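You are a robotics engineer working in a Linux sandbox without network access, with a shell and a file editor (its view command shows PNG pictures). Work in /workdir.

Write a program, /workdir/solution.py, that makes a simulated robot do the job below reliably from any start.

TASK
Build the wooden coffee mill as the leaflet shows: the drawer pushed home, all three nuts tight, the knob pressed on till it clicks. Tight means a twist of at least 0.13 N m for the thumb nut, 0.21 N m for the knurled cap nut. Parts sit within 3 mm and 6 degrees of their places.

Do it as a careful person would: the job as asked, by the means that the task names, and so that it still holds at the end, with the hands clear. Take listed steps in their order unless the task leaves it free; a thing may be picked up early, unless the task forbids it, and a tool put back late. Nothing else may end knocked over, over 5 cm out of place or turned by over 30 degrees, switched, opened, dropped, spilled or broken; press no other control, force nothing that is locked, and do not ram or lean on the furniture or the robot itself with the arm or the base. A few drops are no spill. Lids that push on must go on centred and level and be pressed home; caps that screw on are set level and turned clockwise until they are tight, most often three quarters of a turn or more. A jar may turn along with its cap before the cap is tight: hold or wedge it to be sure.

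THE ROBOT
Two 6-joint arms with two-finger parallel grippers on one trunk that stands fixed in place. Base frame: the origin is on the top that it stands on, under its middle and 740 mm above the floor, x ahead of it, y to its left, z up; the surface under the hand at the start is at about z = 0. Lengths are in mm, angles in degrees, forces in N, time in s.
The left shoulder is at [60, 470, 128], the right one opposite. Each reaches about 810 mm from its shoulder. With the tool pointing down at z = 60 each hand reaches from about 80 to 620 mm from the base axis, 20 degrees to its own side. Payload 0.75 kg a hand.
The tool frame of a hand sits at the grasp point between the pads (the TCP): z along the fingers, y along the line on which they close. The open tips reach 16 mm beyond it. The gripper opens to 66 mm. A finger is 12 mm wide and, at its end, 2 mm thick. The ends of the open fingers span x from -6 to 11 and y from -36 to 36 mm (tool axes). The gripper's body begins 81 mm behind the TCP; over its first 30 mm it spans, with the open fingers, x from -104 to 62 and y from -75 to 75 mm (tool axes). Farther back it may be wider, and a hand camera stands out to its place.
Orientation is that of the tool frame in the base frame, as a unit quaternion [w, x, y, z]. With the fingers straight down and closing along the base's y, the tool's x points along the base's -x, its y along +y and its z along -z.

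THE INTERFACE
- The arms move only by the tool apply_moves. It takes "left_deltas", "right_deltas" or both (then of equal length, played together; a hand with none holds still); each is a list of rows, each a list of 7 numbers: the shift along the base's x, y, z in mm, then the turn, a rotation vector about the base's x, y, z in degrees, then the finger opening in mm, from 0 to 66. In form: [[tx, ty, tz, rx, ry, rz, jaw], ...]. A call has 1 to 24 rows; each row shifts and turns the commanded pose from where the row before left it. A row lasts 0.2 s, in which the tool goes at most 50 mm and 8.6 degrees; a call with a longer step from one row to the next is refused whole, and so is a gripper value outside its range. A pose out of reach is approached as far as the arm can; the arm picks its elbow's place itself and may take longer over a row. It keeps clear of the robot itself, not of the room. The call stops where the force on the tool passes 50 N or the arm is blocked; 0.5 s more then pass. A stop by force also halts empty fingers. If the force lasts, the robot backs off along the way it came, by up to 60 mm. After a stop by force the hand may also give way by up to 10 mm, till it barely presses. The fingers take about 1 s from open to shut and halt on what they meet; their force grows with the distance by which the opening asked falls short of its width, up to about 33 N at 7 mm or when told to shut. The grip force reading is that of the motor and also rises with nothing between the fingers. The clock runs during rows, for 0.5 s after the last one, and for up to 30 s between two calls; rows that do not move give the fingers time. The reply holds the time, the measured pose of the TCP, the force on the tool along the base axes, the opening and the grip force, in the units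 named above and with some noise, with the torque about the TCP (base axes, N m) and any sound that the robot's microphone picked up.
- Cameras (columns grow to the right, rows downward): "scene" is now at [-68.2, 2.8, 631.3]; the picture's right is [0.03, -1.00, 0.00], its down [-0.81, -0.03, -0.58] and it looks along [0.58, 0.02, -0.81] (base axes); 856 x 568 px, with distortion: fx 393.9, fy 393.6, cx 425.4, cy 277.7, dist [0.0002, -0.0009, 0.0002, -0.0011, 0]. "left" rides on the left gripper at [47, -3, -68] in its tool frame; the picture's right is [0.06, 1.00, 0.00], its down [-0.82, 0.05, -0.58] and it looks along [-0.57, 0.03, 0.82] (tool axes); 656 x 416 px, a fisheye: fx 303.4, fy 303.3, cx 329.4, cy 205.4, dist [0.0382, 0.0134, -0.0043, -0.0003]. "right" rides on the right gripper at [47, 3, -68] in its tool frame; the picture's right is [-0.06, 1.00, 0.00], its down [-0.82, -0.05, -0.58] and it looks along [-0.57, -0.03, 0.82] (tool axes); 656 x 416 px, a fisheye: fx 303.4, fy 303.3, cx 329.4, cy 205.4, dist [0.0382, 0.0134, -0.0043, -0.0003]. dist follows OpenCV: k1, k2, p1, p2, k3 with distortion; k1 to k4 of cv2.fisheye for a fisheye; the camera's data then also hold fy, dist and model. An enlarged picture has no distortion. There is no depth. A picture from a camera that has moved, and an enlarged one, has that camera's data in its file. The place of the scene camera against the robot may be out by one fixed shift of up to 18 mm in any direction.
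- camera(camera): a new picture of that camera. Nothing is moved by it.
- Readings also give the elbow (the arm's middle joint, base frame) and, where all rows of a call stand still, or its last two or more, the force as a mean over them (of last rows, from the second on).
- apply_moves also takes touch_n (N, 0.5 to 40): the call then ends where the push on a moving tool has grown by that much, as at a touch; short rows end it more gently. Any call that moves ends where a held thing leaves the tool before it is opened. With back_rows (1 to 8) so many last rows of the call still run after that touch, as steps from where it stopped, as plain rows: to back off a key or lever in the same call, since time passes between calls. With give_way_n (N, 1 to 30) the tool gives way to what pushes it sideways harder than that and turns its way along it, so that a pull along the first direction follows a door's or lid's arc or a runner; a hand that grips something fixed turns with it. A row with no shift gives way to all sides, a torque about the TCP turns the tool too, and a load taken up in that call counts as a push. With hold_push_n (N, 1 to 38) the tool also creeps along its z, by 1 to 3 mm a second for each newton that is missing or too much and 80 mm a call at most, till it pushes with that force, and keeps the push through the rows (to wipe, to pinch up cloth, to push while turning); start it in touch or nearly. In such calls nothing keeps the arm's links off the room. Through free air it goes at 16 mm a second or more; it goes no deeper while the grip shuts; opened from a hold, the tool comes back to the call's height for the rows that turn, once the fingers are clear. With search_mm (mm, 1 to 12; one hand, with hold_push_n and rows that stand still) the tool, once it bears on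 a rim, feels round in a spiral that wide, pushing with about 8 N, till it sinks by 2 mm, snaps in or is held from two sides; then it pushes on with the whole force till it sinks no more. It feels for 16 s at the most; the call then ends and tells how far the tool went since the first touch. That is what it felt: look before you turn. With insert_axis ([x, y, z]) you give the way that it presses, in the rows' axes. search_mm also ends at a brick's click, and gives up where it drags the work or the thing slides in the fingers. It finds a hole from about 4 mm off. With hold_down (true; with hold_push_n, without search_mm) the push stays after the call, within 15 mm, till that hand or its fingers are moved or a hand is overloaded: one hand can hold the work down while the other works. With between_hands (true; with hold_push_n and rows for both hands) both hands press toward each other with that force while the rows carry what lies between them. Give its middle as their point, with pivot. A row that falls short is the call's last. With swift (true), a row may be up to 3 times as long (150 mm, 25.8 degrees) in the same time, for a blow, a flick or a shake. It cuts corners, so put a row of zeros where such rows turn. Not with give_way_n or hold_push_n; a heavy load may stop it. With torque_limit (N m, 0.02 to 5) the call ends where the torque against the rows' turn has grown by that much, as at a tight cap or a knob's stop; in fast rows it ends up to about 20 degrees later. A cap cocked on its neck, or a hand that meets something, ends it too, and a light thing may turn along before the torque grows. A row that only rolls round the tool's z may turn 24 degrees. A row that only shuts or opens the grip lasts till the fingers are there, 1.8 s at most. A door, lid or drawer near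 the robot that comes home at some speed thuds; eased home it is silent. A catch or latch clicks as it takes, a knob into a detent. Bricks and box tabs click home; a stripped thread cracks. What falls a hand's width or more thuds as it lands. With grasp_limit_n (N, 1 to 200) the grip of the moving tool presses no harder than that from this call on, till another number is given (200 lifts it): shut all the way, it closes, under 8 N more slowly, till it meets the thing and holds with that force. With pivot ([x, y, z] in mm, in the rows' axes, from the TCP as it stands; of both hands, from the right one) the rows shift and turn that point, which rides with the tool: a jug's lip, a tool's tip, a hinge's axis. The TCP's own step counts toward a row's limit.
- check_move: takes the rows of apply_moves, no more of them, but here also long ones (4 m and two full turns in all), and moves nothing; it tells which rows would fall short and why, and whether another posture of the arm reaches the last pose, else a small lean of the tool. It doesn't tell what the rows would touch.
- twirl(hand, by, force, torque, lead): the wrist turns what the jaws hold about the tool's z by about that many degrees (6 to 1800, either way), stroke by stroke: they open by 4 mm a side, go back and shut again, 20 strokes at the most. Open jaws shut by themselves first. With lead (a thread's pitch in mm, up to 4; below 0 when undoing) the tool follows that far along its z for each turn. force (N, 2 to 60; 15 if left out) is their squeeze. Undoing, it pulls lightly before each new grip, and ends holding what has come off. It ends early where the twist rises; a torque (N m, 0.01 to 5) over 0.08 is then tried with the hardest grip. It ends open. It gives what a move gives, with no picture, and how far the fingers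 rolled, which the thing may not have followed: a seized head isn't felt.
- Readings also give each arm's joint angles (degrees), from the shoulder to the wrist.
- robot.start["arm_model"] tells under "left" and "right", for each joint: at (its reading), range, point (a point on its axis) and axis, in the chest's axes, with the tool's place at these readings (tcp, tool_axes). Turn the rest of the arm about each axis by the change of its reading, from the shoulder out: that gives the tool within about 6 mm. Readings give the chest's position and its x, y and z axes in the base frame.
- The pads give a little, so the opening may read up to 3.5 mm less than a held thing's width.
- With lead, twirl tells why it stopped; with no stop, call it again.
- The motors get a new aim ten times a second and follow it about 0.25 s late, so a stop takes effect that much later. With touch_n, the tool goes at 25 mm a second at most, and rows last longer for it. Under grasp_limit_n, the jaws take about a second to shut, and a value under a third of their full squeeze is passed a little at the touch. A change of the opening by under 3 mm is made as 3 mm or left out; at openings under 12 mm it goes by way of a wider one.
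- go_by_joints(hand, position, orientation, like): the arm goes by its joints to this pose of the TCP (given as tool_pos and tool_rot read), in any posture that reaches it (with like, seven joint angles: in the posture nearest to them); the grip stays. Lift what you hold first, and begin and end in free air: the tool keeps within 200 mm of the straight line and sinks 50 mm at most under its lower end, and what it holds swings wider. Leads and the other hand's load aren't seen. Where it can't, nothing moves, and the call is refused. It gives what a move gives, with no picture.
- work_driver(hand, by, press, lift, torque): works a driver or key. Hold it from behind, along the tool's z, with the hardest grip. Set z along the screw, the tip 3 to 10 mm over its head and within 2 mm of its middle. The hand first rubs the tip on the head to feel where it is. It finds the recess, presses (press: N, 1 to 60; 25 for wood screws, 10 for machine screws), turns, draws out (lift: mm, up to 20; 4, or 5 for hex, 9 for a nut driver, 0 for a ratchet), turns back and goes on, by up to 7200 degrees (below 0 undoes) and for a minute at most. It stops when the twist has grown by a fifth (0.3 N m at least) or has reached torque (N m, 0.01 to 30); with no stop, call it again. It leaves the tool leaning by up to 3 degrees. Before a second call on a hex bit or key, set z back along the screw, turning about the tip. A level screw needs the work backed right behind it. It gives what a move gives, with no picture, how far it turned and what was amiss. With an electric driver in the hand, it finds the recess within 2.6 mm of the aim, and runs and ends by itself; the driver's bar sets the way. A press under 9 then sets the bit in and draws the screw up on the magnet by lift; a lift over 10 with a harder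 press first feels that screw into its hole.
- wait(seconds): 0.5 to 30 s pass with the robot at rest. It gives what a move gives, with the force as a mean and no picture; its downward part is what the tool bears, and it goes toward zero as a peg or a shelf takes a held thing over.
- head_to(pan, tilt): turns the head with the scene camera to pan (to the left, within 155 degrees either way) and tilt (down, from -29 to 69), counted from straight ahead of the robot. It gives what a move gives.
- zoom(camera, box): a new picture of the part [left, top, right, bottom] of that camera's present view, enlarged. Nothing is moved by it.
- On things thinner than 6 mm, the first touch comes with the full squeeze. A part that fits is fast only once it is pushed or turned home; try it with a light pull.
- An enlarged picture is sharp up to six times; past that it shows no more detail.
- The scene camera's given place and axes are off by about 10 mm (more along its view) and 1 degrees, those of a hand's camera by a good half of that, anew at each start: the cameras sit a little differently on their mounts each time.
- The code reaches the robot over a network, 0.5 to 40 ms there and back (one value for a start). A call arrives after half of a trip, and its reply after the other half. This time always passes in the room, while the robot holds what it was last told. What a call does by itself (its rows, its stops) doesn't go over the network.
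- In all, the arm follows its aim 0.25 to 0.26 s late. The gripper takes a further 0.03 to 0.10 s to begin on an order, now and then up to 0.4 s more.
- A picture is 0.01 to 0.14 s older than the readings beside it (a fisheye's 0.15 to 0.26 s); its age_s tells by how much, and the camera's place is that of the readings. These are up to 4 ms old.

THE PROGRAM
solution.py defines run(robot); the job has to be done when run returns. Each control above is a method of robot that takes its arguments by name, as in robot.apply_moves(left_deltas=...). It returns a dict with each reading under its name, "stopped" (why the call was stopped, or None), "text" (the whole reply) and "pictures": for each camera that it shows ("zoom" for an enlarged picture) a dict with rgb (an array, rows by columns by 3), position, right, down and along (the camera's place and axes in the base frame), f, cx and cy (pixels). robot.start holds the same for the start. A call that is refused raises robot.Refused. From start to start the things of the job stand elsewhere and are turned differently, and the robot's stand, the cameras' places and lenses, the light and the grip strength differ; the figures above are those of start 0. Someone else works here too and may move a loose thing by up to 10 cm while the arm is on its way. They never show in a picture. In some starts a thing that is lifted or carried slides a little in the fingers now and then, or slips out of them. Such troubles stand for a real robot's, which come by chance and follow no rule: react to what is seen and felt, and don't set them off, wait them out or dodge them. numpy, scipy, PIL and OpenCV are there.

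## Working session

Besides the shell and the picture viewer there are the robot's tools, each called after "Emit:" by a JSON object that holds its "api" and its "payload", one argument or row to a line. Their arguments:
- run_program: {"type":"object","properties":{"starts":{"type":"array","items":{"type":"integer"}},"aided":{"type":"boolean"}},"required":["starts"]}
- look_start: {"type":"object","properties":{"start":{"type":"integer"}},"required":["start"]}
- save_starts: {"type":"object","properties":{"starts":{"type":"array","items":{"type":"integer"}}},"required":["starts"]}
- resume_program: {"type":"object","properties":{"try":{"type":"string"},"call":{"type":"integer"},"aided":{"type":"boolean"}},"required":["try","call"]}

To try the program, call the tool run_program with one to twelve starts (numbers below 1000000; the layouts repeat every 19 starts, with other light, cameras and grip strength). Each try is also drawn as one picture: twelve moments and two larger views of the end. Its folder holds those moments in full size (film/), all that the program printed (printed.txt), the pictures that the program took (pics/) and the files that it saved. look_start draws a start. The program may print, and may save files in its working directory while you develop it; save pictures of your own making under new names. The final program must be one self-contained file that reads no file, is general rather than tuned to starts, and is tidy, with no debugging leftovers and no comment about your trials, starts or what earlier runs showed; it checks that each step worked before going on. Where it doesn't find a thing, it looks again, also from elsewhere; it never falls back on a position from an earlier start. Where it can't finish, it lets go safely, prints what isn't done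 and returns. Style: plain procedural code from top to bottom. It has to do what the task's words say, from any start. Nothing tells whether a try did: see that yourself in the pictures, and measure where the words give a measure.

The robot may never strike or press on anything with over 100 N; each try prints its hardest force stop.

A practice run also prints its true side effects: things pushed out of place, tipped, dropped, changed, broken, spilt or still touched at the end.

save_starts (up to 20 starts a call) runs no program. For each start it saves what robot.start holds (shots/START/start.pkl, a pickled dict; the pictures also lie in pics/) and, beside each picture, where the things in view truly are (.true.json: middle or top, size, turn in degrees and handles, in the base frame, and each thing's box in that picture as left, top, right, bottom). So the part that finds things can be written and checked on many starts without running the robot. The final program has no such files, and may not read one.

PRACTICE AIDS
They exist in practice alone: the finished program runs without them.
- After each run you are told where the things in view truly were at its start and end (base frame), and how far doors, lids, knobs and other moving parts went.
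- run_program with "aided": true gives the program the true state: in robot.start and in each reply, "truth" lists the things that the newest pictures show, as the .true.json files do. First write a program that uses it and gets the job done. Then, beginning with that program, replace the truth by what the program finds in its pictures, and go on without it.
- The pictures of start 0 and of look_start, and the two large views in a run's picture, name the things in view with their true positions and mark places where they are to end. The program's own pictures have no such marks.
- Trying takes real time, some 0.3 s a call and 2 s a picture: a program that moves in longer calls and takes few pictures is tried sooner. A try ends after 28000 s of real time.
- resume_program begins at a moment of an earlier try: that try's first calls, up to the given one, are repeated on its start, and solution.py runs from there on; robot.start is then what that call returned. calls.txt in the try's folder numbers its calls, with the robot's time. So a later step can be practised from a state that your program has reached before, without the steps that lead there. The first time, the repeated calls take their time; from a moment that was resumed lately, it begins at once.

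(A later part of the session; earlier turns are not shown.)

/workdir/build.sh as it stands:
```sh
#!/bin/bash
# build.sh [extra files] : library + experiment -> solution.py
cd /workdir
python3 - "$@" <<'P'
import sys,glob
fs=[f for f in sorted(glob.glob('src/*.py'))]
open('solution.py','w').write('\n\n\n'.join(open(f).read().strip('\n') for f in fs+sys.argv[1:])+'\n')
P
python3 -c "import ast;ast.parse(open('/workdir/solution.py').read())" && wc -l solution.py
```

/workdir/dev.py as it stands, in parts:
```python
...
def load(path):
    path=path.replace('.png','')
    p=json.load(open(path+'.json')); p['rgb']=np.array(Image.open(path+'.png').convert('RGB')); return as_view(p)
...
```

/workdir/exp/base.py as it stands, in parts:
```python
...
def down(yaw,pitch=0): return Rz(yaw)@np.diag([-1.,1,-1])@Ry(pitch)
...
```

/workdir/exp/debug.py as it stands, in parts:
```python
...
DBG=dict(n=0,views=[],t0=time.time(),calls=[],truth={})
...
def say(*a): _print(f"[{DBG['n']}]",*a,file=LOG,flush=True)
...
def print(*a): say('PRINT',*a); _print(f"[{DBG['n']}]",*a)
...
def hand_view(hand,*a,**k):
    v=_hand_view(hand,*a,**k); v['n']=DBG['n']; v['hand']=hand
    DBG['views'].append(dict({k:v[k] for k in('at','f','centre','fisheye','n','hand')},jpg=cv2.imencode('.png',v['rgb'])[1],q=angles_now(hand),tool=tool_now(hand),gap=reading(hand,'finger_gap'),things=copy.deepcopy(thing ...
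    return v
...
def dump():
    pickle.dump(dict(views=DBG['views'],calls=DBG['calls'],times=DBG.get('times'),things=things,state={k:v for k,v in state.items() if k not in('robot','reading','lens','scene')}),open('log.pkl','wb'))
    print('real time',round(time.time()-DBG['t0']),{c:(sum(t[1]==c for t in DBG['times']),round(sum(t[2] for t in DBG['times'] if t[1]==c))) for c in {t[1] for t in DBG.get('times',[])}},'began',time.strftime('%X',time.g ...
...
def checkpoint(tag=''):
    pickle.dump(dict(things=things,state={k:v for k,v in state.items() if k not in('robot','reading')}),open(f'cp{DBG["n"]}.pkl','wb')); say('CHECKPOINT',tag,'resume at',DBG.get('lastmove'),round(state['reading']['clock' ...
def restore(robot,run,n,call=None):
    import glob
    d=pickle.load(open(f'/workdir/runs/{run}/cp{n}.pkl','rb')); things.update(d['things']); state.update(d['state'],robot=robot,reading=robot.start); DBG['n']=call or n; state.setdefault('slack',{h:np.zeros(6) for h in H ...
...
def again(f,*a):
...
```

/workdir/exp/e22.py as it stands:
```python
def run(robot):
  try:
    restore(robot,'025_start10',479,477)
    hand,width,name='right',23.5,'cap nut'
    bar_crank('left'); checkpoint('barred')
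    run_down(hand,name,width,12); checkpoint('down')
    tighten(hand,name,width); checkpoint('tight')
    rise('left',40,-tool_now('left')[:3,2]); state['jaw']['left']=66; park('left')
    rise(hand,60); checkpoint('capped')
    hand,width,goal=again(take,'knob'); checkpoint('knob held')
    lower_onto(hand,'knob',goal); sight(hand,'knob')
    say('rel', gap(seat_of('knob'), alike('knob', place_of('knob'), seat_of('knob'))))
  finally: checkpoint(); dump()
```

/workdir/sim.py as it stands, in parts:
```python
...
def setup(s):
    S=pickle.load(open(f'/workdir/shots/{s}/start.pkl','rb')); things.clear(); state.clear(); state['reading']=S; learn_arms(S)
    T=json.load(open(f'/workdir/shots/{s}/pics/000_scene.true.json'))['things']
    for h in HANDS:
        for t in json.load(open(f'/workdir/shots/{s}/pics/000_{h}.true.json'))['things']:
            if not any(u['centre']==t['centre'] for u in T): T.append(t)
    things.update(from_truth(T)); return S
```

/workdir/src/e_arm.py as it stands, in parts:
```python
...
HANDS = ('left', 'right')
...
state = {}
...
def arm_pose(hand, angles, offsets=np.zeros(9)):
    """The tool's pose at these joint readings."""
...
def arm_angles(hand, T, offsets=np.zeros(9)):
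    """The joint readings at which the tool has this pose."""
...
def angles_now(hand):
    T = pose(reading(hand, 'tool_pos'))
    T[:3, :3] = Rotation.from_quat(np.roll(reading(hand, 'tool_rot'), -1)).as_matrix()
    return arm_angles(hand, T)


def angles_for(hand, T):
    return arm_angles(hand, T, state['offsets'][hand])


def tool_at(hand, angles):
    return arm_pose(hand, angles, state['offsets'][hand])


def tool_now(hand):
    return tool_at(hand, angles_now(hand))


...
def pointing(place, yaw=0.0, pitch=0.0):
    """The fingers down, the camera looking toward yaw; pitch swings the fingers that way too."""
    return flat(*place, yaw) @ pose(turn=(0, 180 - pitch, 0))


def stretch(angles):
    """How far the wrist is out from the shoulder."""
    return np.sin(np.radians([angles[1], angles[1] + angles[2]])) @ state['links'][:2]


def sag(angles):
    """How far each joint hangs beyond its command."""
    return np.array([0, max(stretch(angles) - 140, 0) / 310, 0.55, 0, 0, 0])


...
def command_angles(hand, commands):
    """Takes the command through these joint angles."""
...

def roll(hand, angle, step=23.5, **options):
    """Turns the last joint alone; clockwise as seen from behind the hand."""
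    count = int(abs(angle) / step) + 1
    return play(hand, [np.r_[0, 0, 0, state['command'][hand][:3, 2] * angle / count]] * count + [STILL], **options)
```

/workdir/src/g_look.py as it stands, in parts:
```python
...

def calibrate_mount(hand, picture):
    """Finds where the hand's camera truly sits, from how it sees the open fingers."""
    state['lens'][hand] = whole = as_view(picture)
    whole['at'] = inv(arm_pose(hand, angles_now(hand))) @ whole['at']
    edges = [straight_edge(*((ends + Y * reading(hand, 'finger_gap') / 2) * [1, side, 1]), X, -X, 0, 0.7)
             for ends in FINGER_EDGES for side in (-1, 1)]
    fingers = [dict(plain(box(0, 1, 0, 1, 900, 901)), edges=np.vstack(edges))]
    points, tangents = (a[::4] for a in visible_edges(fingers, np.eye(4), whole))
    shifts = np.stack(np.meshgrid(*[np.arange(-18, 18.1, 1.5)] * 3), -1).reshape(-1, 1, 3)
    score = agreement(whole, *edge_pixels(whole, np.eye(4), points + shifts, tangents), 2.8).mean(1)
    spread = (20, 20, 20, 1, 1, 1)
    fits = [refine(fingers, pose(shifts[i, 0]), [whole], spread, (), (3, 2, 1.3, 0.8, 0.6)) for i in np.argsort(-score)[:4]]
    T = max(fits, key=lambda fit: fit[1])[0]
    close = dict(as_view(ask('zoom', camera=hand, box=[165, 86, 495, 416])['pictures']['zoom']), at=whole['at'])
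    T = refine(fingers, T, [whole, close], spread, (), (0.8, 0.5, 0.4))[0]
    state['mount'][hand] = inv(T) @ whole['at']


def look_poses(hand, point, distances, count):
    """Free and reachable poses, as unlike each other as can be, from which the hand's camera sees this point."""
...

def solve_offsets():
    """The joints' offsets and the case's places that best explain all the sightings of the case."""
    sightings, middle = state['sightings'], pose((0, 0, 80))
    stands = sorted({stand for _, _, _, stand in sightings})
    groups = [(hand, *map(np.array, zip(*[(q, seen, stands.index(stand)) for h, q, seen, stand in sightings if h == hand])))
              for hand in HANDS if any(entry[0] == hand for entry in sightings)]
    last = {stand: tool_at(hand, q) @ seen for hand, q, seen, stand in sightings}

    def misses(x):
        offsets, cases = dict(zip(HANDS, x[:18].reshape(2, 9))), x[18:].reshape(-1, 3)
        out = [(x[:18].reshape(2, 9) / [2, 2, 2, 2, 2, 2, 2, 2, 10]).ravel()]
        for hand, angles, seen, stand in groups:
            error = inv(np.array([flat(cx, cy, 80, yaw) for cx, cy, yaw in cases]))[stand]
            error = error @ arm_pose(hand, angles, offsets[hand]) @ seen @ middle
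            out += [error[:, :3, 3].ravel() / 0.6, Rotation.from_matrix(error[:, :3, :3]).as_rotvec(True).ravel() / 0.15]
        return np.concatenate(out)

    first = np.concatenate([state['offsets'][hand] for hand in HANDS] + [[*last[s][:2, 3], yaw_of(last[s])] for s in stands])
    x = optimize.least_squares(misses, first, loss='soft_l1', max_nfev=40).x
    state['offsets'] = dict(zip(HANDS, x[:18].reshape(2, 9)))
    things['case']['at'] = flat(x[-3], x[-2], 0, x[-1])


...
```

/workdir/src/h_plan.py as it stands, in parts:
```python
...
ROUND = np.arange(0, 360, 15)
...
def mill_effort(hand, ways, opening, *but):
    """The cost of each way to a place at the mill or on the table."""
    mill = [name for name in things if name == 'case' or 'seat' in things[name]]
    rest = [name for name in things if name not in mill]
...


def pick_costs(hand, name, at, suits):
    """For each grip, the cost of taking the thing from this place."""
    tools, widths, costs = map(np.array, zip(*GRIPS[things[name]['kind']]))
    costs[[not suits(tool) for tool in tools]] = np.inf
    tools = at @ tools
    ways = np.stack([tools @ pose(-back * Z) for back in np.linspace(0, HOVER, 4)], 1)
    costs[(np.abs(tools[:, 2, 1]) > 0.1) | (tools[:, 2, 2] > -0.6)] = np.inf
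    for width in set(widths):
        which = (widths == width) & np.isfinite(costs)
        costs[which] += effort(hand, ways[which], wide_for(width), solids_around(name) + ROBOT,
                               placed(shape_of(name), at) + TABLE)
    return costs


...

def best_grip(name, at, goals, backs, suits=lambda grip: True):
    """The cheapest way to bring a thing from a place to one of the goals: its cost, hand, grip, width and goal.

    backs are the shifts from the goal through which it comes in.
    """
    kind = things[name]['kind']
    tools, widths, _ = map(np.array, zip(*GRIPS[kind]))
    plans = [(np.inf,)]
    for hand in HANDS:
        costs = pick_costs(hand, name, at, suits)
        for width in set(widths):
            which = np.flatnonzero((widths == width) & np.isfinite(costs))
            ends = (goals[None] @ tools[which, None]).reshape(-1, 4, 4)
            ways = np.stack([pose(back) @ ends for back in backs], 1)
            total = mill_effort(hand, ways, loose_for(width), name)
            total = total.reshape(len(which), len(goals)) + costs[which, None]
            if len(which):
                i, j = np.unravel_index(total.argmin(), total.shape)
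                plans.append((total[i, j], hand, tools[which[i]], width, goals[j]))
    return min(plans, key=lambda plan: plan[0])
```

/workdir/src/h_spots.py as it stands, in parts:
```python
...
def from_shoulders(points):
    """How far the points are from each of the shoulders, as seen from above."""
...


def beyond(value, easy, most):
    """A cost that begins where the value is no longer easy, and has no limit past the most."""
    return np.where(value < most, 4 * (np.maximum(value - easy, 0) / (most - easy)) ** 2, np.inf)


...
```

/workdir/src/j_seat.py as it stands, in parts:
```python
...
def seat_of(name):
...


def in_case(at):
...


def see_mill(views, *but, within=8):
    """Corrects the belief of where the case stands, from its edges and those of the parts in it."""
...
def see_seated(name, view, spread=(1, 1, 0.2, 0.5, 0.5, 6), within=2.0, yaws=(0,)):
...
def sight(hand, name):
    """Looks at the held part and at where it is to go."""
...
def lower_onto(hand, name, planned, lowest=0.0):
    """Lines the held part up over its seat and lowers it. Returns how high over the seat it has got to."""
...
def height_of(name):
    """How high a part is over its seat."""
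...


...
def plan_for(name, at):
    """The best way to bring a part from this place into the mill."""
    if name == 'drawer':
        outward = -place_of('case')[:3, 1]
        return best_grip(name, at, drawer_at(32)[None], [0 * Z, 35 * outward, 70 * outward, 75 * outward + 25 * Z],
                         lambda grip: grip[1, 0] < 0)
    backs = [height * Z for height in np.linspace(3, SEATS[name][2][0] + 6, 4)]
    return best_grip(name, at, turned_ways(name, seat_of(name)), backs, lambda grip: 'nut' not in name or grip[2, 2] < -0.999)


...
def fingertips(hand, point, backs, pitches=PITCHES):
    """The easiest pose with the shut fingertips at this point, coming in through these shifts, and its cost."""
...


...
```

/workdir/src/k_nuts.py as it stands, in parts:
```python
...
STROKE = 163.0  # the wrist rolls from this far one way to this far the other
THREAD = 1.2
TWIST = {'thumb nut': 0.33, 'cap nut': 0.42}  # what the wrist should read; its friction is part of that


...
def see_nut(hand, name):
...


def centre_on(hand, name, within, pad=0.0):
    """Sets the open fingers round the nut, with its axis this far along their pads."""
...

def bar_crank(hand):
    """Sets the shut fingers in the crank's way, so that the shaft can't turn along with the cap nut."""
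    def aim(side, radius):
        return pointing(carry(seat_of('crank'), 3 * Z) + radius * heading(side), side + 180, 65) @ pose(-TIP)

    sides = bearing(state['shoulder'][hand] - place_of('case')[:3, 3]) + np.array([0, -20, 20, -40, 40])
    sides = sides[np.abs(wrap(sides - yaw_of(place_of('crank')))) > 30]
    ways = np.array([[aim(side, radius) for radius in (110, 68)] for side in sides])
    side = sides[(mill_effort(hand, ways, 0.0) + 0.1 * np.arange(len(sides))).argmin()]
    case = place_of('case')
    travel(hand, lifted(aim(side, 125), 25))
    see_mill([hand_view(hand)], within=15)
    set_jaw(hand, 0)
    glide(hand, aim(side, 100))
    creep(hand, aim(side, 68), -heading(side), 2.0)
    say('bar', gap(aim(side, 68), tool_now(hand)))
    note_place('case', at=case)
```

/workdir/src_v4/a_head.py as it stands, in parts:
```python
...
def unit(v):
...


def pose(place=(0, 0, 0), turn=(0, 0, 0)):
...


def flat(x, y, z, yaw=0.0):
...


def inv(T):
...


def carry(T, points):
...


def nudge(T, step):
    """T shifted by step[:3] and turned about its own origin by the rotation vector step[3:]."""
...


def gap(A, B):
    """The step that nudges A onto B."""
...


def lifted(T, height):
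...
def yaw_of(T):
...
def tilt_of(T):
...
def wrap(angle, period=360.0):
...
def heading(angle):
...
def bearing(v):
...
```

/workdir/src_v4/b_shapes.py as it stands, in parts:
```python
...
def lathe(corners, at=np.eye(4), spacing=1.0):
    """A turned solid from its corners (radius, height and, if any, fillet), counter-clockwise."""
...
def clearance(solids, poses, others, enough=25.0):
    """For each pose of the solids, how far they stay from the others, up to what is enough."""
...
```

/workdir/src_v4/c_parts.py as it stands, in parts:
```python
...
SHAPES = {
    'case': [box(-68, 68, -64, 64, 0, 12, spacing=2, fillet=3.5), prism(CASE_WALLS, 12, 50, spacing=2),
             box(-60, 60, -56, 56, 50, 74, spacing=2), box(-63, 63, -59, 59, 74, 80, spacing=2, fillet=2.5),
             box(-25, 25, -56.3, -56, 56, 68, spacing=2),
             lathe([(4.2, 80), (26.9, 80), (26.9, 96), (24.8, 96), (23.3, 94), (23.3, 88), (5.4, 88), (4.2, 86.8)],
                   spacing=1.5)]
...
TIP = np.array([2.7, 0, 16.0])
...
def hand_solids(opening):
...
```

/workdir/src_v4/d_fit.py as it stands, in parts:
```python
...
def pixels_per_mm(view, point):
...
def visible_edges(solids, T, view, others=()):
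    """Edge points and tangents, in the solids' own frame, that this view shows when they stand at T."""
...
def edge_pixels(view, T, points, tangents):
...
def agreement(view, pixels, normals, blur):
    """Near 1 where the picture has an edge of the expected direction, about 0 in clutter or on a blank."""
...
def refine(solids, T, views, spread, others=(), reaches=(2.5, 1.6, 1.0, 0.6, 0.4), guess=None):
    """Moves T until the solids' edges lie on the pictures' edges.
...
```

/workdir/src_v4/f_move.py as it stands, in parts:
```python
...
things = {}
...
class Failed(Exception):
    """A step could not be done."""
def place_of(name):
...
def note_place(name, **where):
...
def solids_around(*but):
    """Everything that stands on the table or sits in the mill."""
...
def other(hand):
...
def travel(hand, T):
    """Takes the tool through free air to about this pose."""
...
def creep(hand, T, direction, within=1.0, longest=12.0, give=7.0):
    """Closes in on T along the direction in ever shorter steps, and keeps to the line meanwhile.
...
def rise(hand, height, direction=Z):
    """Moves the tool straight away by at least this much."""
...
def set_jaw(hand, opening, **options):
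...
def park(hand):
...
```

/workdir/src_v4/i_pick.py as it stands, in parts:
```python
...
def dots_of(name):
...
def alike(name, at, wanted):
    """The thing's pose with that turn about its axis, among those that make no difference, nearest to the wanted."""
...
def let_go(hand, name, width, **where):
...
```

```bash
cd /workdir && ./build.sh exp/debug.py exp/e22.py
```

```text
1697 solution.py
```

Emit:
{"api": "resume_program", "payload": {
  "try": "025_start10",
  "call": 477,
  "aided": true
}}

```text
start 10: the program crashed; ended at 861 s after 96 calls; force stops 0; side effects: mill knob is still touched; picture: runs/026_start10/film.png
truly, at the start (base frame, mm): mill case middle [193.0, -47.0, 76.0], turned 76.0 degrees; burr shaft middle [232.0, 91.0, 54.0], turned 86.0 degrees; ring burr middle [426.0, -20.0, 7.0], turned -87.0 degrees; mill hopper middle [380.0, 266.0, 23.0], turned 154.0 degrees; bearing bridge middle [102.0, 219.0, 3.0], turned 105.0 degrees; nylon collar middle [344.0, -29.0, 4.0], turned -71.0 degrees; notched wheel middle [300.0, 104.0, 2.0], turned 150.0 degrees; mill crank middle [322.0, -252.0, 10.0], turned -165.0 degrees; mill drawer middle [171.0, -256.0, 18.0], turned -106.0 degrees; thumb nut middle [353.0, 23.0, 4.0], turned -173.0 degrees; thumb nut middle [215.0, 183.0, 4.0], turned -17.0 degrees; knurled cap nut middle [511.0, -290.0, 7.0], turned 146.0 degrees; crank knob middle [285.0, -335.0, 12.0], turned -141.0 degrees; shaft block middle [392.0, 105.0, 25.0], turned -88.0 degrees; leaflet middle [583.0, -27.0, 130.0], turned -84.0 degrees
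truly, at the end (base frame, mm): mill case middle [165.0, -28.0, 76.0], turned 64.0 degrees; burr shaft middle [165.0, -28.0, 134.0], turned 86.0 degrees; ring burr middle [165.0, -28.0, 95.0], turned -117.0 degrees; mill hopper middle [164.0, -29.0, 103.0], turned -2.0 degrees; bearing bridge middle [165.0, -28.0, 139.0], turned 63.0 degrees; nylon collar middle [165.0, -28.0, 150.0], turned -51.0 degrees; notched wheel middle [165.0, -28.0, 161.0], turned 167.0 degrees; mill crank middle [163.0, 12.0, 179.0], turned 94.0 degrees; mill drawer middle [186.0, -39.0, 30.0], turned 64.0 degrees; thumb nut middle [353.0, 23.0, 4.0], turned -173.0 degrees; thumb nut middle [187.0, 17.0, 150.0], turned 118.0 degrees; knurled cap nut middle [165.0, -28.0, 189.0], turned 56.0 degrees; crank knob middle [244.0, -31.0, 230.0], turned -149.0 degrees; shaft block middle [392.0, 105.0, 25.0], turned -88.0 degrees; leaflet middle [584.0, -27.0, 130.0], turned -84.0 degrees
[573] real time 513 {'apply_moves': (69, 283), 'zoom': (13, 14), 'go_by_joints': (3, 3), 'camera': (11, 11)} began 08:34:48
Traceback (most recent call last):
  File "solution.py", line 1695, in run
    lower_onto(hand,'knob',goal); sight(hand,'knob')
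    ~~~~~~~~~~^^^^^^^^^^^^^^^^^^
  File "solution.py", line 1344, in lower_onto
    sight(hand, name)
    ~~~~~^^^^^^^^^^^^
  File "solution.py", line 1330, in sight
    see_mill([whole, close])
    ~~~~~~~~^^^^^^^^^^^^^^^^
  File "solution.py", line 1306, in see_mill
    raise Failed('the case is not where it was')
<run_path>.Failed: the case is not where it was
```

```bash
cd /workdir && grep -v "  move\|fit mix\|fit cap" runs/026_start10/log.txt | cut -c1-210 | tail -80
```

```text
[486] bar [ 0.09 -0.14 -0.8   0.15  0.09 -0.09]
[486] CHECKPOINT barred resume at 486 714.5
[487]   roll 316 q [ 74.66  29.68  57.73   3.8   92.6  162.8 ] at [170.51 -30.55 208.05] F [1.1, 3.3, -1.4] T [0.11, 0.01, 0.01] 22.8 32.5
[489]   roll -326 q [  74.81   29.58   57.89    3.82   92.71 -162.66] at [169.02 -31.24 208.04] F [-1.6, -4.0, -3.7] T [0.17, -0.12, -0.05] 35.0 0.0
[491] nut 0.3924018786763955 [ 1.1   1.98  6.71 -0.01 -0.97 14.54] [('mill case', 64.0), ('burr shaft', 113.0), ('mill crank', 113.0), ('knurled cap nut', 65.0)]
[491] off [ 1.16 -1.28  6.55  0.56  1.35 -0.  ]
[493]   roll 326 q [ 74.69  29.69  57.76   3.86  92.67 162.67] at [170.01 -30.75 207.84] F [-1.1, -0.8, 0.2] T [0.25, -0.08, 0.02] 22.0 15.0
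[495]   roll -326 q [  74.73   29.65   57.79    3.82   92.73 -162.54] at [169.72 -31.05 207.94] F [-1.8, -2.9, -3.5] T [0.16, 0.04, 0.0] 34.2 0.1
[497] nut 0.38145799165134164 [  0.91   1.68   5.75  -0.32  -0.87 -11.82] [('mill case', 64.0), ('burr shaft', 96.0), ('mill crank', 96.0), ('knurled cap nut', 98.0)]
[497] off [ 1.43 -0.99  6.07  0.56  1.35 -0.  ]
[499]   roll 326 q [ 74.63  29.61  57.95   3.85  92.3  162.6 ] at [170.61 -30.36 207.44] F [4.3, 11.2, 3.1] T [0.04, -0.08, 0.06] 21.7 15.4
[501]   roll -326 q [  74.71   29.63   57.9     3.9    92.72 -162.5 ] at [169.52 -31.35 207.53] F [1.5, 2.1, -0.4] T [-0.19, 0.1, -0.03] 35.0 0.0
[503] nut 0.36636693053786124 [ 0.69  1.53  4.72 -0.36 -1.1  -3.7 ] [('mill case', 64.0), ('burr shaft', 97.0), ('mill crank', 97.0), ('knurled cap nut', 136.0)]
[503] off [ 1.41 -1.34  5.51  0.5   1.45 -0.  ]
[505]   roll 326 q [ 74.71  29.63  57.78   3.8   92.59 162.86] at [170.01 -30.65 208.15] F [1.7, 6.5, 0.6] T [-0.2, 0.12, 0.07] 22.4 14.7
[507]   roll -326 q [  74.76   29.6    57.84    4.06   92.65 -162.7 ] at [168.71 -30.75 208.11] F [0.1, -0.6, -1.2] T [-0.04, -0.07, 0.01] 34.6 0.1
[509] nut 0.3964123162229792 [ 1.05  1.55  3.9  -0.18 -0.78  5.09] [('mill case', 64.0), ('burr shaft', 97.0), ('mill crank', 97.0), ('knurled cap nut', 175.0)]
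[509] off [ 0.83 -0.63  6.13  0.7   1.56 -0.  ]
[511] off [ 0.84 -0.24  1.99 -0.01 -0.17  0.03]
[513]   roll 325 q [ 75.69  29.77  58.4    2.12  92.09 162.92] at [168.23 -30.35 203.78] F [0.2, -2.1, 0.1] T [-0.07, 0.15, 0.06] 23.2 12.1
[515]   roll -326 q [  75.59   29.86   58.25    2.03   92.07 -162.75] at [169.42 -29.95 203.79] F [-0.7, -0.9, -3.5] T [0.25, 0.01, -0.04] 34.2 0.1
[517] nut 0.39829680096702863 [ 0.76  1.67  2.76  0.08 -1.17 10.72] [('mill case', 64.0), ('burr shaft', 96.0), ('mill crank', 96.0), ('knurled cap nut', -149.0)]
[517] off [ 1.24 -0.2   1.71  0.09 -0.37 -0.  ]
[519]   roll 326 q [ 75.67  29.82  58.4    2.12  92.04 162.82] at [168.42 -30.15 203.38] F [0.8, 2.6, 0.0] T [-0.24, 0.23, 0.02] 23.2 12.5
[521]   roll -326 q [  75.57   29.84   58.27    2.11   92.   -162.82] at [169.32 -29.76 203.89] F [-0.2, -0.8, -1.7] T [0.12, -0.12, -0.02] 34.2 0.1
[523] nut 0.3909886184719577 [ 0.81  1.75  1.94  0.03 -1.2  15.58] [('mill case', 64.0), ('burr shaft', 95.0), ('mill crank', 96.0), ('knurled cap nut', -115.0)]
[523] off [ 1.26 -0.04  1.97  0.19 -0.31 -0.  ]
[525]   roll 326 q [ 75.63  29.8   58.38   2.27  92.13 162.71] at [168.13 -30.36 203.66] F [-1.3, -6.5, -0.3] T [0.19, 0.1, 0.05] 22.0 15.1
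[527]   roll -326 q [  75.64   29.82   58.34    2.11   92.11 -162.95] at [168.62 -30.25 203.68] F [0.0, -2.0, -4.1] T [0.21, -0.13, -0.03] 34.2 0.0
[529] nut 0.3959937551459924 [  0.77   1.8    0.98  -0.34  -0.85 -11.41] [('mill case', 64.0), ('burr shaft', 91.0), ('mill crank', 96.0), ('knurled cap nut', -82.0)]
[529] off [ 0.73 -0.09  1.64  0.03 -0.27 -0.  ]
[531] STOPPED apply_moves stopped in row 10 (right hand): the torque grew by the amount asked; the commanded pose is now the measured one
[531] TEXT stopped in row 10 (right hand): the torque grew by the amount asked; the commanded pose is now the measured one
[532]   roll 326 q [75.79 29.78 58.38  2.02 92.12 12.11] at [167.73 -30.24 203.79] F [-0.4, 0.0, -0.3] T [0.03, -0.06, -0.01] 22.4 15.3
[534]   roll -175 q [  75.76   29.72   58.42    2.03   91.89 -162.74] at [168.12 -29.74 204.1 ] F [2.2, 9.4, 2.6] T [-0.23, -0.07, 0.01] 34.6 0.1
[536] nut 0.405476129903084 [ 0.96  1.75  0.95 -0.09 -1.07 11.76] [('mill case', 64.0), ('burr shaft', 105.0), ('mill crank', 113.0), ('knurled cap nut', 121.0)]
[536] CHECKPOINT down resume at 534 805.9
[536] off [ 1.15  2.18  2.43  0.25 -0.41 -0.  ]
[540] off [ 0.48 -0.54  2.4  -0.02 -0.17 -0.1 ]
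[542]   roll 8 q [  75.65   29.35   58.98    2.39   92.03 -155.35] at [167.04 -32.37 204.04] F [-1.7, -3.4, 0.3] T [0.32, -0.11, -0.06] 22.8 33.2
[543]   roll 8 q [  75.71   29.32   59.02    2.34   91.94 -147.39] at [166.74 -32.17 204.05] F [-1.5, -3.0, 0.8] T [0.26, -0.06, 0.04] 22.8 32.5
[544]   roll 8 q [  75.73   29.33   59.      2.4    91.95 -139.61] at [166.44 -32.06 204.14] F [-1.3, -3.6, -0.4] T [-0.01, 0.02, 0.13] 22.8 32.6
[545]   roll 8 q [  75.85   29.31   59.02    2.35   91.89 -132.1 ] at [165.74 -31.76 204.15] F [-1.5, -1.8, 1.0] T [-0.2, 0.07, 0.21] 22.8 33.1
[546]   roll 8 q [  75.9    29.34   58.98    2.32   91.84 -123.95] at [165.54 -31.35 204.16] F [0.3, 4.3, -0.4] T [-0.23, 0.03, 0.24] 22.8 32.8
[547]   roll 8 q [  75.96   29.33   59.01    2.28   91.77 -116.38] at [165.24 -31.14 204.06] F [1.0, 2.3, -0.5] T [-0.22, 0.12, 0.25] 22.8 32.8
[548]   roll 8 q [  75.98   29.36   58.96    2.25   91.74 -108.54] at [165.23 -30.84 204.07] F [0.2, 1.4, 0.6] T [-0.26, 0.07, 0.32] 22.8 32.8
[549]   roll 8 q [  75.98   29.31   59.02    2.36   91.6  -100.74] at [164.93 -30.54 204.15] F [-0.7, -0.1, -1.0] T [-0.23, 0.09, 0.35] 22.8 32.6
[550]   roll 8 q [ 76.02  29.31  59.     2.34  91.58 -93.12] at [164.73 -30.34 204.26] F [0.3, 3.8, 0.1] T [-0.21, 0.02, 0.42] 22.8 32.8
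[550] twists [ 0.   -0.06  0.04  0.13  0.21  0.24  0.25  0.32  0.35  0.42]
[551]   roll -3 q [ 76.01  29.39  58.87   2.32  91.75 -94.05] at [164.83 -30.44 204.26] F [-2.2, -2.7, -1.8] T [0.33, -0.02, 0.04] 22.8 33.1
[553]   roll -69 q [  75.68   29.4    58.79    2.21   92.32 -162.29] at [167.35 -32.76 204.66] F [-2.6, -8.7, -5.5] T [0.23, 0.01, -0.05] 35.0 0.0
[555] nut 0.4053256645507622 [ 1.35  2.02  0.82 -0.21 -1.21  6.53] [('mill case', 64.0), ('burr shaft', 84.0), ('mill crank', 93.0), ('knurled cap nut', 55.0)]
[555] CHECKPOINT tight resume at 553 826.0
[559] CHECKPOINT capped resume at 559 837.8
[559] ===== knob 4.0563077468300035 right pitch 45.0
[562] fit knob share 0.40 moved [ 2.34 -1.14 -1.65  0.14 -0.17  0.29] 0.3s
[564] fit knob share 0.43 moved [-0.33 -0.04  0.68 -0.2   0.24  0.14] 0.2s
[570] fit knob share 0.51 moved [-0.02 -0.37  0.12 -0.18  0.44 -0.96] 0.2s
[570] CHECKPOINT knob held resume at 569 854.9
[573] fit knob share 0.52 moved [ 0.04  0.   -0.01  0.02 -0.05 -0.  ] 0.2s
[573] CHECKPOINT  resume at 571 860.5
[573] PRINT real time 513 {'apply_moves': (69, 283), 'zoom': (13, 14), 'go_by_joints': (3, 3), 'camera': (11, 11)} began 08:34:48
```

View /workdir/runs/026_start10/film.png

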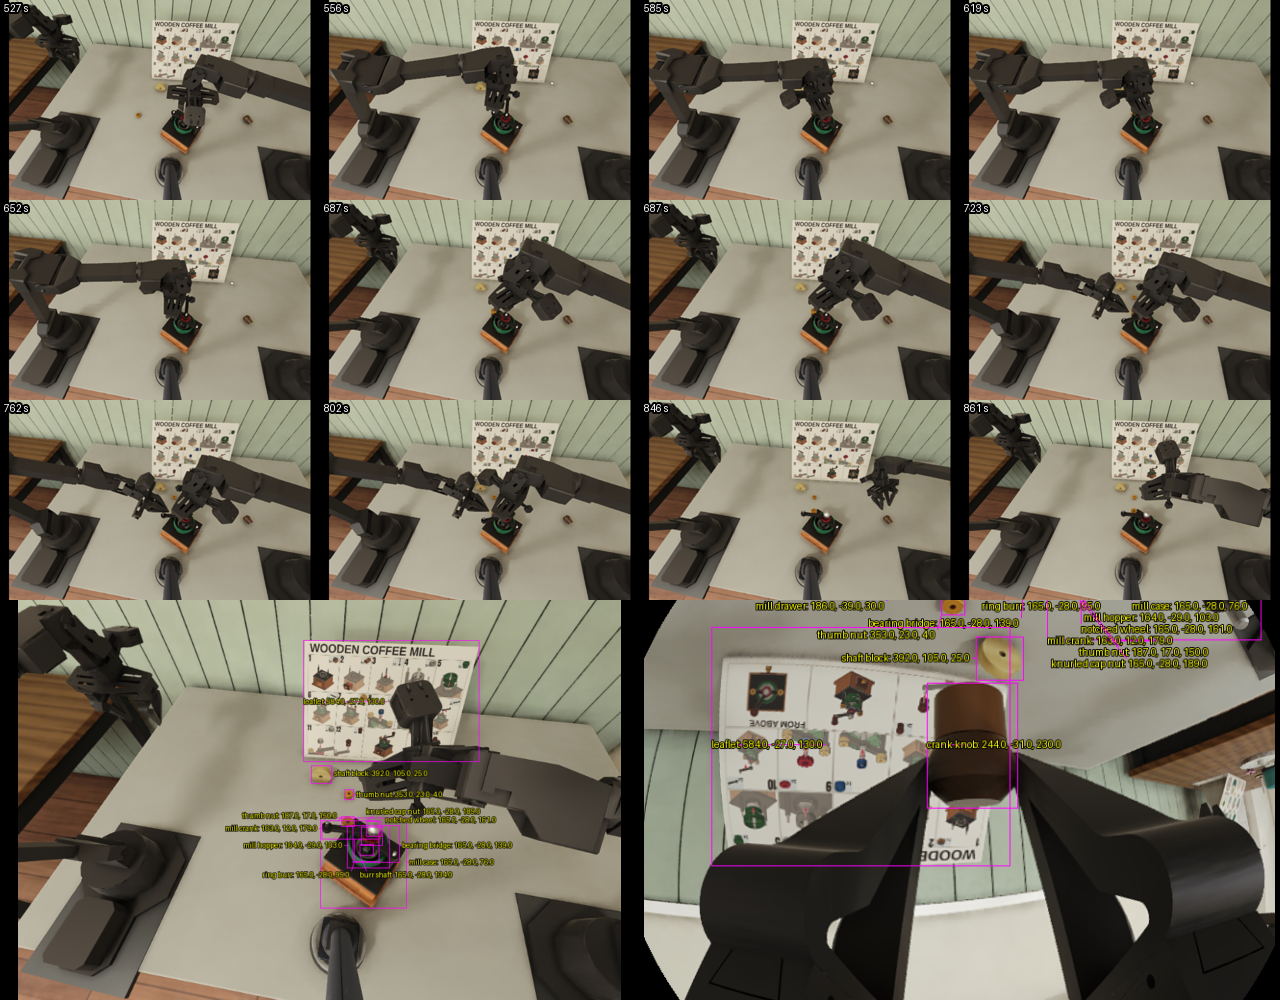

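```bash
cd /workdir && grep "fit mix" runs/026_start10/log.txt | head -2; cat sim.py dev.py | head -40; cat > an19.py <<'E'
from sim import *
import pickle
setup(10)
def jac(hand,q):
    T=arm_pose(hand,q); return np.array([gap(T,arm_pose(hand,q+0.01*e))/0.01 for e in np.eye(6)])*([57.3e-3]*3+[1]*3)
R=[]
for run in ('022_start10','022_start3','022_start17','026_start10'):
    d=pickle.load(open(f'runs/{run}/log.pkl','rb')); cmd={}
    for n,c,k,r in d['calls']:
        if c=='go_by_joints':
            T=pose(k['position']); T[:3,:3]=Rotation.from_quat(np.roll(k['orientation'],-1)).as_matrix(); cmd[k['hand']]=T
        if c=='apply_moves':
            h='left' if 'left_deltas' in k else 'right'
            if h not in cmd: continue
            for row in k[h+'_deltas']: cmd[h]=nudge(cmd[h],np.array(row[:6]))
            if r['stopped']: cmd.pop(h); continue
            state['reading']=r; q=angles_now(h)
            R.append((arm_angles(h,cmd[h])-q,-jac(h,q)@np.r_[r[h+'_ft_force'],r[h+'_ft_torque']],q))
R=np.array(R); print(len(R),state['links'])
for j in range(6):
    x=np.radians(R[:,0,j]); st=np.array([stretch(q) for q in R[:,2]])
    A=np.c_[x,np.ones(len(x)),st/1000]; co=np.linalg.lstsq(A,R[:,1,j],rcond=None)[0]
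    print(j,co.round(2),'sd x deg',np.degrees(x).std().round(2),'sd tau',R[:,1,j].std().round(2),'res',(A@co-R[:,1,j]).std().round(3))
E
python3 an19.py
```

```text
[480] fit mix share 0.22 moved [-0.5  -2.52 -1.41 -0.18 -0.23  0.62] 0.4s
[491] fit mix share 0.35 moved [ 0.13 -0.05 -0.63 -0.02 -0.17  0.08] 0.6s
exec(open('/workdir/dev.py').read())
import copy
_d=open('/workdir/exp/debug.py').read()
exec(_d[_d.index('TRUE='):_d.index('def begin')])
def setup(s):
    S=pickle.load(open(f'/workdir/shots/{s}/start.pkl','rb')); things.clear(); state.clear(); state['reading']=S; learn_arms(S)
    T=json.load(open(f'/workdir/shots/{s}/pics/000_scene.true.json'))['things']
    for h in HANDS:
        for t in json.load(open(f'/workdir/shots/{s}/pics/000_{h}.true.json'))['things']:
            if not any(u['centre']==t['centre'] for u in T): T.append(t)
    things.update(from_truth(T)); return S
import json,pickle,glob,sys,time
from PIL import Image
for f in sorted(glob.glob('/workdir/src/*.py')): exec(compile(open(f).read(),f,'exec'))
np.set_printoptions(precision=2,suppress=True,linewidth=200)
def load(path):
    path=path.replace('.png','')
    p=json.load(open(path+'.json')); p['rgb']=np.array(Image.open(path+'.png').convert('RGB')); return as_view(p)
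def rp(run,n):
    return load(glob.glob(f'/workdir/runs/{run:03d}_*/pics/{n:03d}_*.png')[0])
def draw(view,items,others=(),gamma=0.6,k=1,crop=False):
    im=(255*(view['rgb']/255.)**gamma).astype(np.uint8)
    im=cv2.resize(im,None,fx=k,fy=k,interpolation=cv2.INTER_CUBIC); allp=[]
    for j,(solids,T) in enumerate(items):
        oth=list(others)+[s for i,(ss,TT) in enumerate(items) if i!=j for s in placed(ss,TT)]
        P,Tn=visible_edges(solids,T,view,oth)
        for u in (project(view,carry(T,P))+.5)*k-.5:
            cv2.circle(im,(int(u[0]*16),int(u[1]*16)),14,[(255,0,255),(0,255,255),(255,0,0),(0,255,0)][j%4],-1,cv2.LINE_AA,4); allp.append(u)
    if crop and allp:
        a=np.maximum(np.min(allp,0)-25,0).astype(int);b=(np.max(allp,0)+25).astype(int); im=im[a[1]:b[1],a[0]:b[0]]
    return im
def tile(ims,out='m.png',cols=3,w=640):
    ims=[cv2.resize(i,None,fx=w/max(i.shape[:2]),fy=w/max(i.shape[:2]),interpolation=cv2.INTER_AREA if max(i.shape[:2])>w else cv2.INTER_CUBIC) for i in ims]
    H=max(i.shape[0] for i in ims); rows=(len(ims)+cols-1)//cols
    M=np.zeros((H*rows,w*cols,3),np.uint8)
    for n,i in enumerate(ims): M[(n//cols)*H:(n//cols)*H+i.shape[0],(n%cols)*w:(n%cols)*w+i.shape[1]]=i[:,:w]
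    Image.fromarray(M).save(out)
def shift_search(solids,T,view,mm,blur_mm=0.6,others=(),top=4):
    P,Tn=visible_edges(solids,T,view,others)
    sc=pixels_per_mm(view,carry(T,P.mean(0))); st=max(1,len(P)//250); px,nm=edge_pixels(view,T,P[::st],Tn[::st])
814 (305.8614392171723, 299.9810994046125, 199.82534874234548)
0 [58.92  0.1  -0.15] sd x deg 0.4 sd tau 0.67 res 0.527
1 [61.15  0.18  2.33] sd x deg 0.66 sd tau 1.43 res 1.27
2 [203.15   1.25   1.13] sd x deg 0.48 sd tau 2.45 res 1.764
3 [ 7.29  0.   -0.03] sd x deg 0.3 sd tau 0.23 res 0.23
4 [-55.55  -0.11   0.67] sd x deg 0.29 sd tau 1.52 res 1.496
5 [ 1.78 -0.    0.01] sd x deg 0.38 sd tau 0.05 res 0.05
```

```bash
cd /workdir && python3 - <<'E'
def sub(path, old, new, cnt=1):
    s=open(path).read(); assert old in s,(path,old); open(path,'w').write(s.replace(old,new,cnt))
sub('src/g_look.py','def calibrate_mount(','''def fit_among(solids, poses, view, blur, spread, others=()):
    """The best fitting pose near one of these, which lie about twice the blur apart, and its share of edges found."""
    scale, scores = pixels_per_mm(view, poses[0][:3, 3]), []
    for T in poses:
        points, tangents = visible_edges(solids, T, view, others)
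        scores.append(agreement(view, *edge_pixels(view, T, points, tangents), blur * scale).sum() / (len(points) + 60)
                      if len(points) else 0)
    fine = max(0.3, 2.5 / scale)
    reaches = np.geomspace(max(2 * blur, fine), fine, 5)
    return max((refine(solids, poses[i], [view], spread, others, reaches) for i in np.argsort(scores)[-4:]),
               key=lambda fit: fit[1])


def calibrate_mount(''')
sub('src/g_look.py','def solve_offsets(','''def lookouts(point, far=220, count=3):
    """Takes the nearer hand to one pose after another from which its camera sees this point."""
    hand = nearer_hand(point)
    park(other(hand))
    state['jaw'][hand] = 66.0
    for T in look_poses(hand, point, (far, far + 60), count):
        travel(hand, T)
        yield hand


def solve_offsets(''')
sub('src/h_spots.py','def beyond(','''def nearer_hand(point):
    return HANDS[from_shoulders(point).argmin()]


def beyond(''')
sub('src/h_plan.py','def pick_costs(','''def poor_sight(hand, poses, point):
    """The cost of having this point far from the middle of the camera's view."""
    seen = unit(carry(inv(poses @ state['mount'][hand]), [point])[:, 0])
    return beyond(np.degrees(np.arccos(seen[:, 2])), 35, 60)


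def pick_costs(''')
sub('src/h_plan.py','suits=lambda grip: True):','suits=lambda grip: True, watched=None):')
sub('src/h_plan.py','''comes in.
''','''comes in; the camera is to see the watched point from there.
''')
sub('src/h_plan.py','''            total = total.reshape(''','''            if watched is not None:
                total += poor_sight(hand, ways[:, -1], watched)
            total = total.reshape(''')
sub('src/j_seat.py',"backs, lambda grip: 'nut' not in name or grip[2, 2] < -0.999)","backs,\n                     lambda grip: 'nut' not in name or grip[2, 2] < -0.999, carry(place_of('case'), 110 * Z))")
s=open('src/k_nuts.py').read()
s=s[:s.index('def bar_crank')]+'''def reach_nut(hand, name, wrist):
    """Brings the open fingers down round a nut on its thread, with the wrist rolled this far."""
    def aim(height):
        at = place_of(name)[:3, 3]
        return pointing(at + (height + 4 + TIP[2]) * Z, bearing(at - state['shoulder'][hand]) - wrist)

    state['jaw'][hand] = NUT_OPENING
    travel(hand, aim(30))
    see_nut(hand, name)
    creep(hand, aim(0), -Z, 2.0)
    centre_on(hand, name, 1.5)


def bar_crank(hand):
    """Sets the shut fingers in the crank's way, so that the shaft can't turn along with the cap nut."""
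    case, hub = place_of('case'), carry(seat_of('crank'), 5 * Z)
    sides = [side for side in ROUND if abs(wrap(side - yaw_of(place_of('crank')))) > 30]
    poses = np.array([pointing(hub + 70 * heading(side), side + 180, pitch) @ flat(0, 0, 0, wrist) @ pose(-TIP)
                      for side in sides for pitch in (55, 62, 70, 78) for wrist in ROUND])
    swept = [lathe([(0, 25), (32, 25), (70, 85), (112, 108), (112, 220), (0, 220)], pose(hub), spacing=8)]
    costs = poor_sight(hand, poses @ pose(-50 * Z), carry(case, 110 * Z))
    poses, costs = poses[np.isfinite(costs)], costs[np.isfinite(costs)]
    costs += mill_effort(hand, np.stack([poses, poses @ pose(-50 * Z)], 1), 0.0)
    poses, costs = poses[np.isfinite(costs)], costs[np.isfinite(costs)]
    costs += beyond(-clearance(hand_solids(0), poses, swept), -22, -12)
    if not np.isfinite(costs).any():
        raise Failed('the other hand does not reach the crank')
    T = in_case(poses[costs.argmin()])
    say('bar', costs.min(), angles_for(hand, case @ T), 180 - tilt_of(case @ T))
    travel(hand, case @ T @ pose(-50 * Z))
    see_mill([hand_view(hand)], within=15)
    set_jaw(hand, 0)
    T = place_of('case') @ T
    creep(hand, T, T[:3, 2], 2.0, 25.0)
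    note_place('case', at=case)


def see_crank():
    """Finds which way the crank points."""
    for hand in lookouts(seat_of('crank')[:3, 3]):
        view = hand_view(hand)
        see_mill([view], within=20)
        poses = [seat_of('crank') @ flat(0, 0, 0, yaw) for yaw in range(0, 360, 3)]
        at, share = fit_among(SHAPES['crank'], poses, view, 2.0, (0.5, 0.5, 0.5, 0.7, 0.7, 6), solids_around('crank'))
        say('crank', share, yaw_of(at), DBG['truth']['mill crank']['yaw'])
        if share > 0.15:
            return note_place('crank', seat=in_case(at))
    raise Failed('the crank is not where it was')


def turn_crank(yaw, within):
    """Turns the shaft by the tight cap nut till the crank points this way in the case's frame."""
    hand = nearer_hand(seat_of('crank')[:3, 3])
    for _ in range(4):
        see_crank()
        turn = wrap(yaw_of(things['crank']['seat']) - yaw)
        if abs(turn) < within:
            return
        reach_nut(hand, 'cap nut', -turn / 2)
        set_jaw(hand, 0, grasp_limit_n=15)
        roll(hand, turn, 6.0)
        set_jaw(hand, NUT_OPENING, grasp_limit_n=200)
        for name in ('crank', 'knob'):
            if 'seat' in things[name]:
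                note_place(name, seat=flat(0, 0, 0, -turn) @ things[name]['seat'])
        rise(hand, 30)
    raise Failed('the crank does not turn')


def corner_toward(hand):
    """The way, in the case's frame, to that corner of its base which is nearest to the hand's shoulder."""
    toward = bearing(carry(inv(place_of('case')), state['shoulder'][hand]))
    return toward - wrap(toward - 45, 90)
'''
s=s.replace("THREAD = 1.2\n","THREAD = 1.2\nNUT_OPENING = 35.0\n")
open('src/k_nuts.py','w').write(s)
sub('src/e_arm.py','def roll(','''def bear_down(hand, angles, force):
    """Sets the command so that the joints, standing at these angles, press the fingertips straight down."""
    heights = carry(tool_at(hand, angles + np.vstack([np.zeros(6), 0.1 * np.eye(6)])), [TIP])[:, 0, 2]
    torques = force * np.degrees(heights[0] - heights[1:]) / 100
    start = arm_angles(hand, state['command'][hand])
    return command_angles(hand, np.linspace(start, angles - sag(angles) + torques / STIFFNESS, 4)[1:])


def roll(''')
sub('src/e_arm.py','STILL = ','STIFFNESS = np.array([0.75, 4.6, 4.0, 0.18, 0.65, 0.18])  # N m a degree\nSTILL = ')
E
cat > exp/e23.py <<'E'
def tr(*names): return [(t['name'],t['centre'],t['yaw'],t.get('tilt')) for t in DBG['truth'].values() if t['name'] in names]
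def run(robot):
  try:
    restore(robot,'026_start10',559,559)
    turn_crank(corner_toward('right'),10); checkpoint('turned')
    hand,width,goal=again(take,'knob'); checkpoint('knob held')
    lower_onto(hand,'knob',goal); sight(hand,'knob')
    say('rel', gap(seat_of('knob'), alike('knob', place_of('knob'), seat_of('knob'))),tr('crank knob','mill crank')); checkpoint('on pin')
    h=height_of('knob')
    let_go(hand,'knob',width,seat=in_case(lifted(seat_of('knob'),h)))
    rise(hand,40,-tool_now(hand)[:3,2]); hand_view(hand); say(tr('crank knob','mill crank'))
    cost,hand,T=fingertips(hand,carry(place_of('knob'),41*Z),[0*Z,25*Z],(0,))
    travel(hand,lifted(T,25)); v=hand_view(hand,dots_of('knob'),20); see_mill([hand_view(hand),v]); see_seated('crank',v); see_seated('knob',v,(2,2,4,2,2,6),4)
    say('rel', gap(seat_of('knob'), alike('knob', place_of('knob'), seat_of('knob'))),tr('crank knob','mill crank')); checkpoint('above')
  finally: checkpoint(); dump()
E
./build.sh exp/debug.py exp/e23.py
```

```text
1801 solution.py
```

Emit:
{"api": "resume_program", "payload": {
  "try": "026_start10",
  "call": 559,
  "aided": true
}}

```text
start 10: the program ran to its end; ended at 918 s after 53 calls; force stops 0; side effects: none; picture: runs/027_start10/film.png
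truly, at the start (base frame, mm): mill case middle [193.0, -47.0, 76.0], turned 76.0 degrees; burr shaft middle [232.0, 91.0, 54.0], turned 86.0 degrees; ring burr middle [426.0, -20.0, 7.0], turned -87.0 degrees; mill hopper middle [380.0, 266.0, 23.0], turned 154.0 degrees; bearing bridge middle [102.0, 219.0, 3.0], turned 105.0 degrees; nylon collar middle [344.0, -29.0, 4.0], turned -71.0 degrees; notched wheel middle [300.0, 104.0, 2.0], turned 150.0 degrees; mill crank middle [322.0, -252.0, 10.0], turned -165.0 degrees; mill drawer middle [171.0, -256.0, 18.0], turned -106.0 degrees; thumb nut middle [353.0, 23.0, 4.0], turned -173.0 degrees; thumb nut middle [215.0, 183.0, 4.0], turned -17.0 degrees; knurled cap nut middle [511.0, -290.0, 7.0], turned 146.0 degrees; crank knob middle [285.0, -335.0, 12.0], turned -141.0 degrees; shaft block middle [392.0, 105.0, 25.0], turned -88.0 degrees; leaflet middle [583.0, -27.0, 130.0], turned -84.0 degrees
truly, at the end (base frame, mm): mill case middle [165.0, -28.0, 76.0], turned 64.0 degrees; burr shaft middle [165.0, -28.0, 134.0], turned -75.0 degrees; ring burr middle [165.0, -28.0, 95.0], turned -117.0 degrees; mill hopper middle [164.0, -28.0, 103.0], turned -2.0 degrees; bearing bridge middle [165.0, -28.0, 139.0], turned 64.0 degrees; notched wheel middle [165.0, -28.0, 161.0], turned 166.0 degrees; mill crank middle [181.0, -65.0, 179.0], turned -67.0 degrees; mill drawer middle [186.0, -39.0, 30.0], turned 64.0 degrees; thumb nut middle [353.0, 23.0, 4.0], turned -173.0 degrees; thumb nut middle [187.0, 17.0, 150.0], turned 118.0 degrees; knurled cap nut middle [165.0, -29.0, 189.0], turned -104.0 degrees; crank knob middle [197.0, -102.0, 195.0], turned -95.0 degrees; shaft block middle [392.0, 105.0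, 25.0], turned -88.0 degrees; leaflet middle [584.0, -27.0, 130.0], turned -84.0 degrees
[612] real time 396 {'apply_moves': (35, 81), 'go_by_joints': (2, 8), 'camera': (8, 8), 'zoom': (8, 9)} began 08:46:52
```

```bash
cd /workdir && grep -v "  move" runs/027_start10/log.txt | cut -c1-210 | tail -60
```

```text
[562] fit mix share 0.37 moved [ 2.52  0.77 -0.42  0.31 -0.26  0.67] 0.8s
[562] crank 0.28840448714970496 92.4352086758644 94.0
[565] fit mix share 0.36 moved [-2.47  0.64 -0.14  0.    0.48 -0.44] 0.8s
[565] fit cap nut share 0.33 moved [-0.48  0.95  1.08 -0.44 -0.8  30.69] 0.4s
[565] nut 0.32871292494506915 [ 0.88  2.96  1.9  -0.31 -2.07 37.21] [('mill case', 64.0), ('burr shaft', 86.0), ('mill crank', 94.0), ('knurled cap nut', 56.0)]
[569] off [ 0.19 -0.54  0.54  0.11  0.   -0.  ]
[572]   roll 164 q [75.74 29.56 59.06  2.11 91.35 80.95] at [167.83 -30.16 201.99] F [3.4, 13.8, 5.9] T [-0.24, 0.18, 0.06] 22.4 15.4
[576] fit mix share 0.38 moved [ 2.37 -1.64  0.67 -0.13 -0.5   0.57] 0.8s
[576] crank 0.16679780114931797 -65.97955039231368 -69.0
[576] CHECKPOINT turned resume at 575 871.6
[576] ===== knob 4.47238955212673 right pitch 45.0
[578] fit knob share 0.41 moved [ 1.94 -1.33 -1.45  0.03 -0.04  0.37] 0.3s
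[580] fit knob share 0.43 moved [-0.17  0.32  0.29 -0.05  0.07 -0.14] 0.3s
[586] fit knob share 0.49 moved [-0.2   0.15  0.02 -0.08  0.06  0.19] 0.3s
[586] CHECKPOINT knob held resume at 585 886.1
[589] fit knob share 0.38 moved [-0.06 -0.08  0.01  0.01 -0.09 -0.  ] 0.2s
[589] fit mix share 0.26 moved [-0.33  2.36 -0.5  -0.   -0.17  0.3 ] 0.4s
[589] fit crank share 0.37 moved [ 1.6   1.13  0.02 -0.19  0.21 -3.24] 0.2s
[593] fit knob share 0.37 moved [-0.05 -0.01 -0.01 -0.06  0.18 -0.  ] 0.2s
[593] fit mix share 0.25 moved [ 0.07  0.23 -0.28  0.12 -0.02 -0.11] 0.5s
[593] fit crank share 0.34 moved [-0.47  1.76  0.04 -0.98 -0.67  0.49] 0.2s
[605] fit knob share 0.33 moved [ 0.   -0.23  0.05 -0.2  -0.05 -0.  ] 0.3s
[605] fit mix share 0.23 moved [ 0.53 -0.74  0.94  0.07  0.05 -0.11] 0.6s
[605] fit crank share 0.37 moved [-0.66 -1.42 -0.16  0.45  0.16  2.22] 0.3s
[605] rel [-0.01  1.04  0.6  -0.44 -0.67  0.  ] [('mill crank', [181.0, -65.0, 179.0], -67.0, 1), ('crank knob', [197.0, -102.0, 195.0], -96.0, 1)]
[605] CHECKPOINT on pin resume at 603 909.5
[609] [('mill crank', [181.0, -65.0, 179.0], -67.0, 1), ('crank knob', [197.0, -102.0, 195.0], -95.0, 1)]
[612] fit mix share 0.31 moved [ 0.58  1.94 -2.32  0.29 -0.37  0.83] 0.8s
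[612] fit crank share 0.35 moved [ 2.72  1.3  -0.    0.02 -0.01 -0.47] 0.2s
[612] fit knob share 0.50 moved [ 0.78 -0.48  3.2   0.26 -0.06 -0.03] 0.1s
[612] rel [-1.35 -1.52  3.81  0.24 -0.05 -0.  ] [('mill crank', [181.0, -65.0, 179.0], -67.0, 1), ('crank knob', [197.0, -102.0, 195.0], -95.0, 1)]
[612] CHECKPOINT above resume at 610 917.6
[612] CHECKPOINT  resume at 610 917.6
[612] PRINT real time 396 {'apply_moves': (35, 81), 'go_by_joints': (2, 8), 'camera': (8, 8), 'zoom': (8, 9)} began 08:46:52
```

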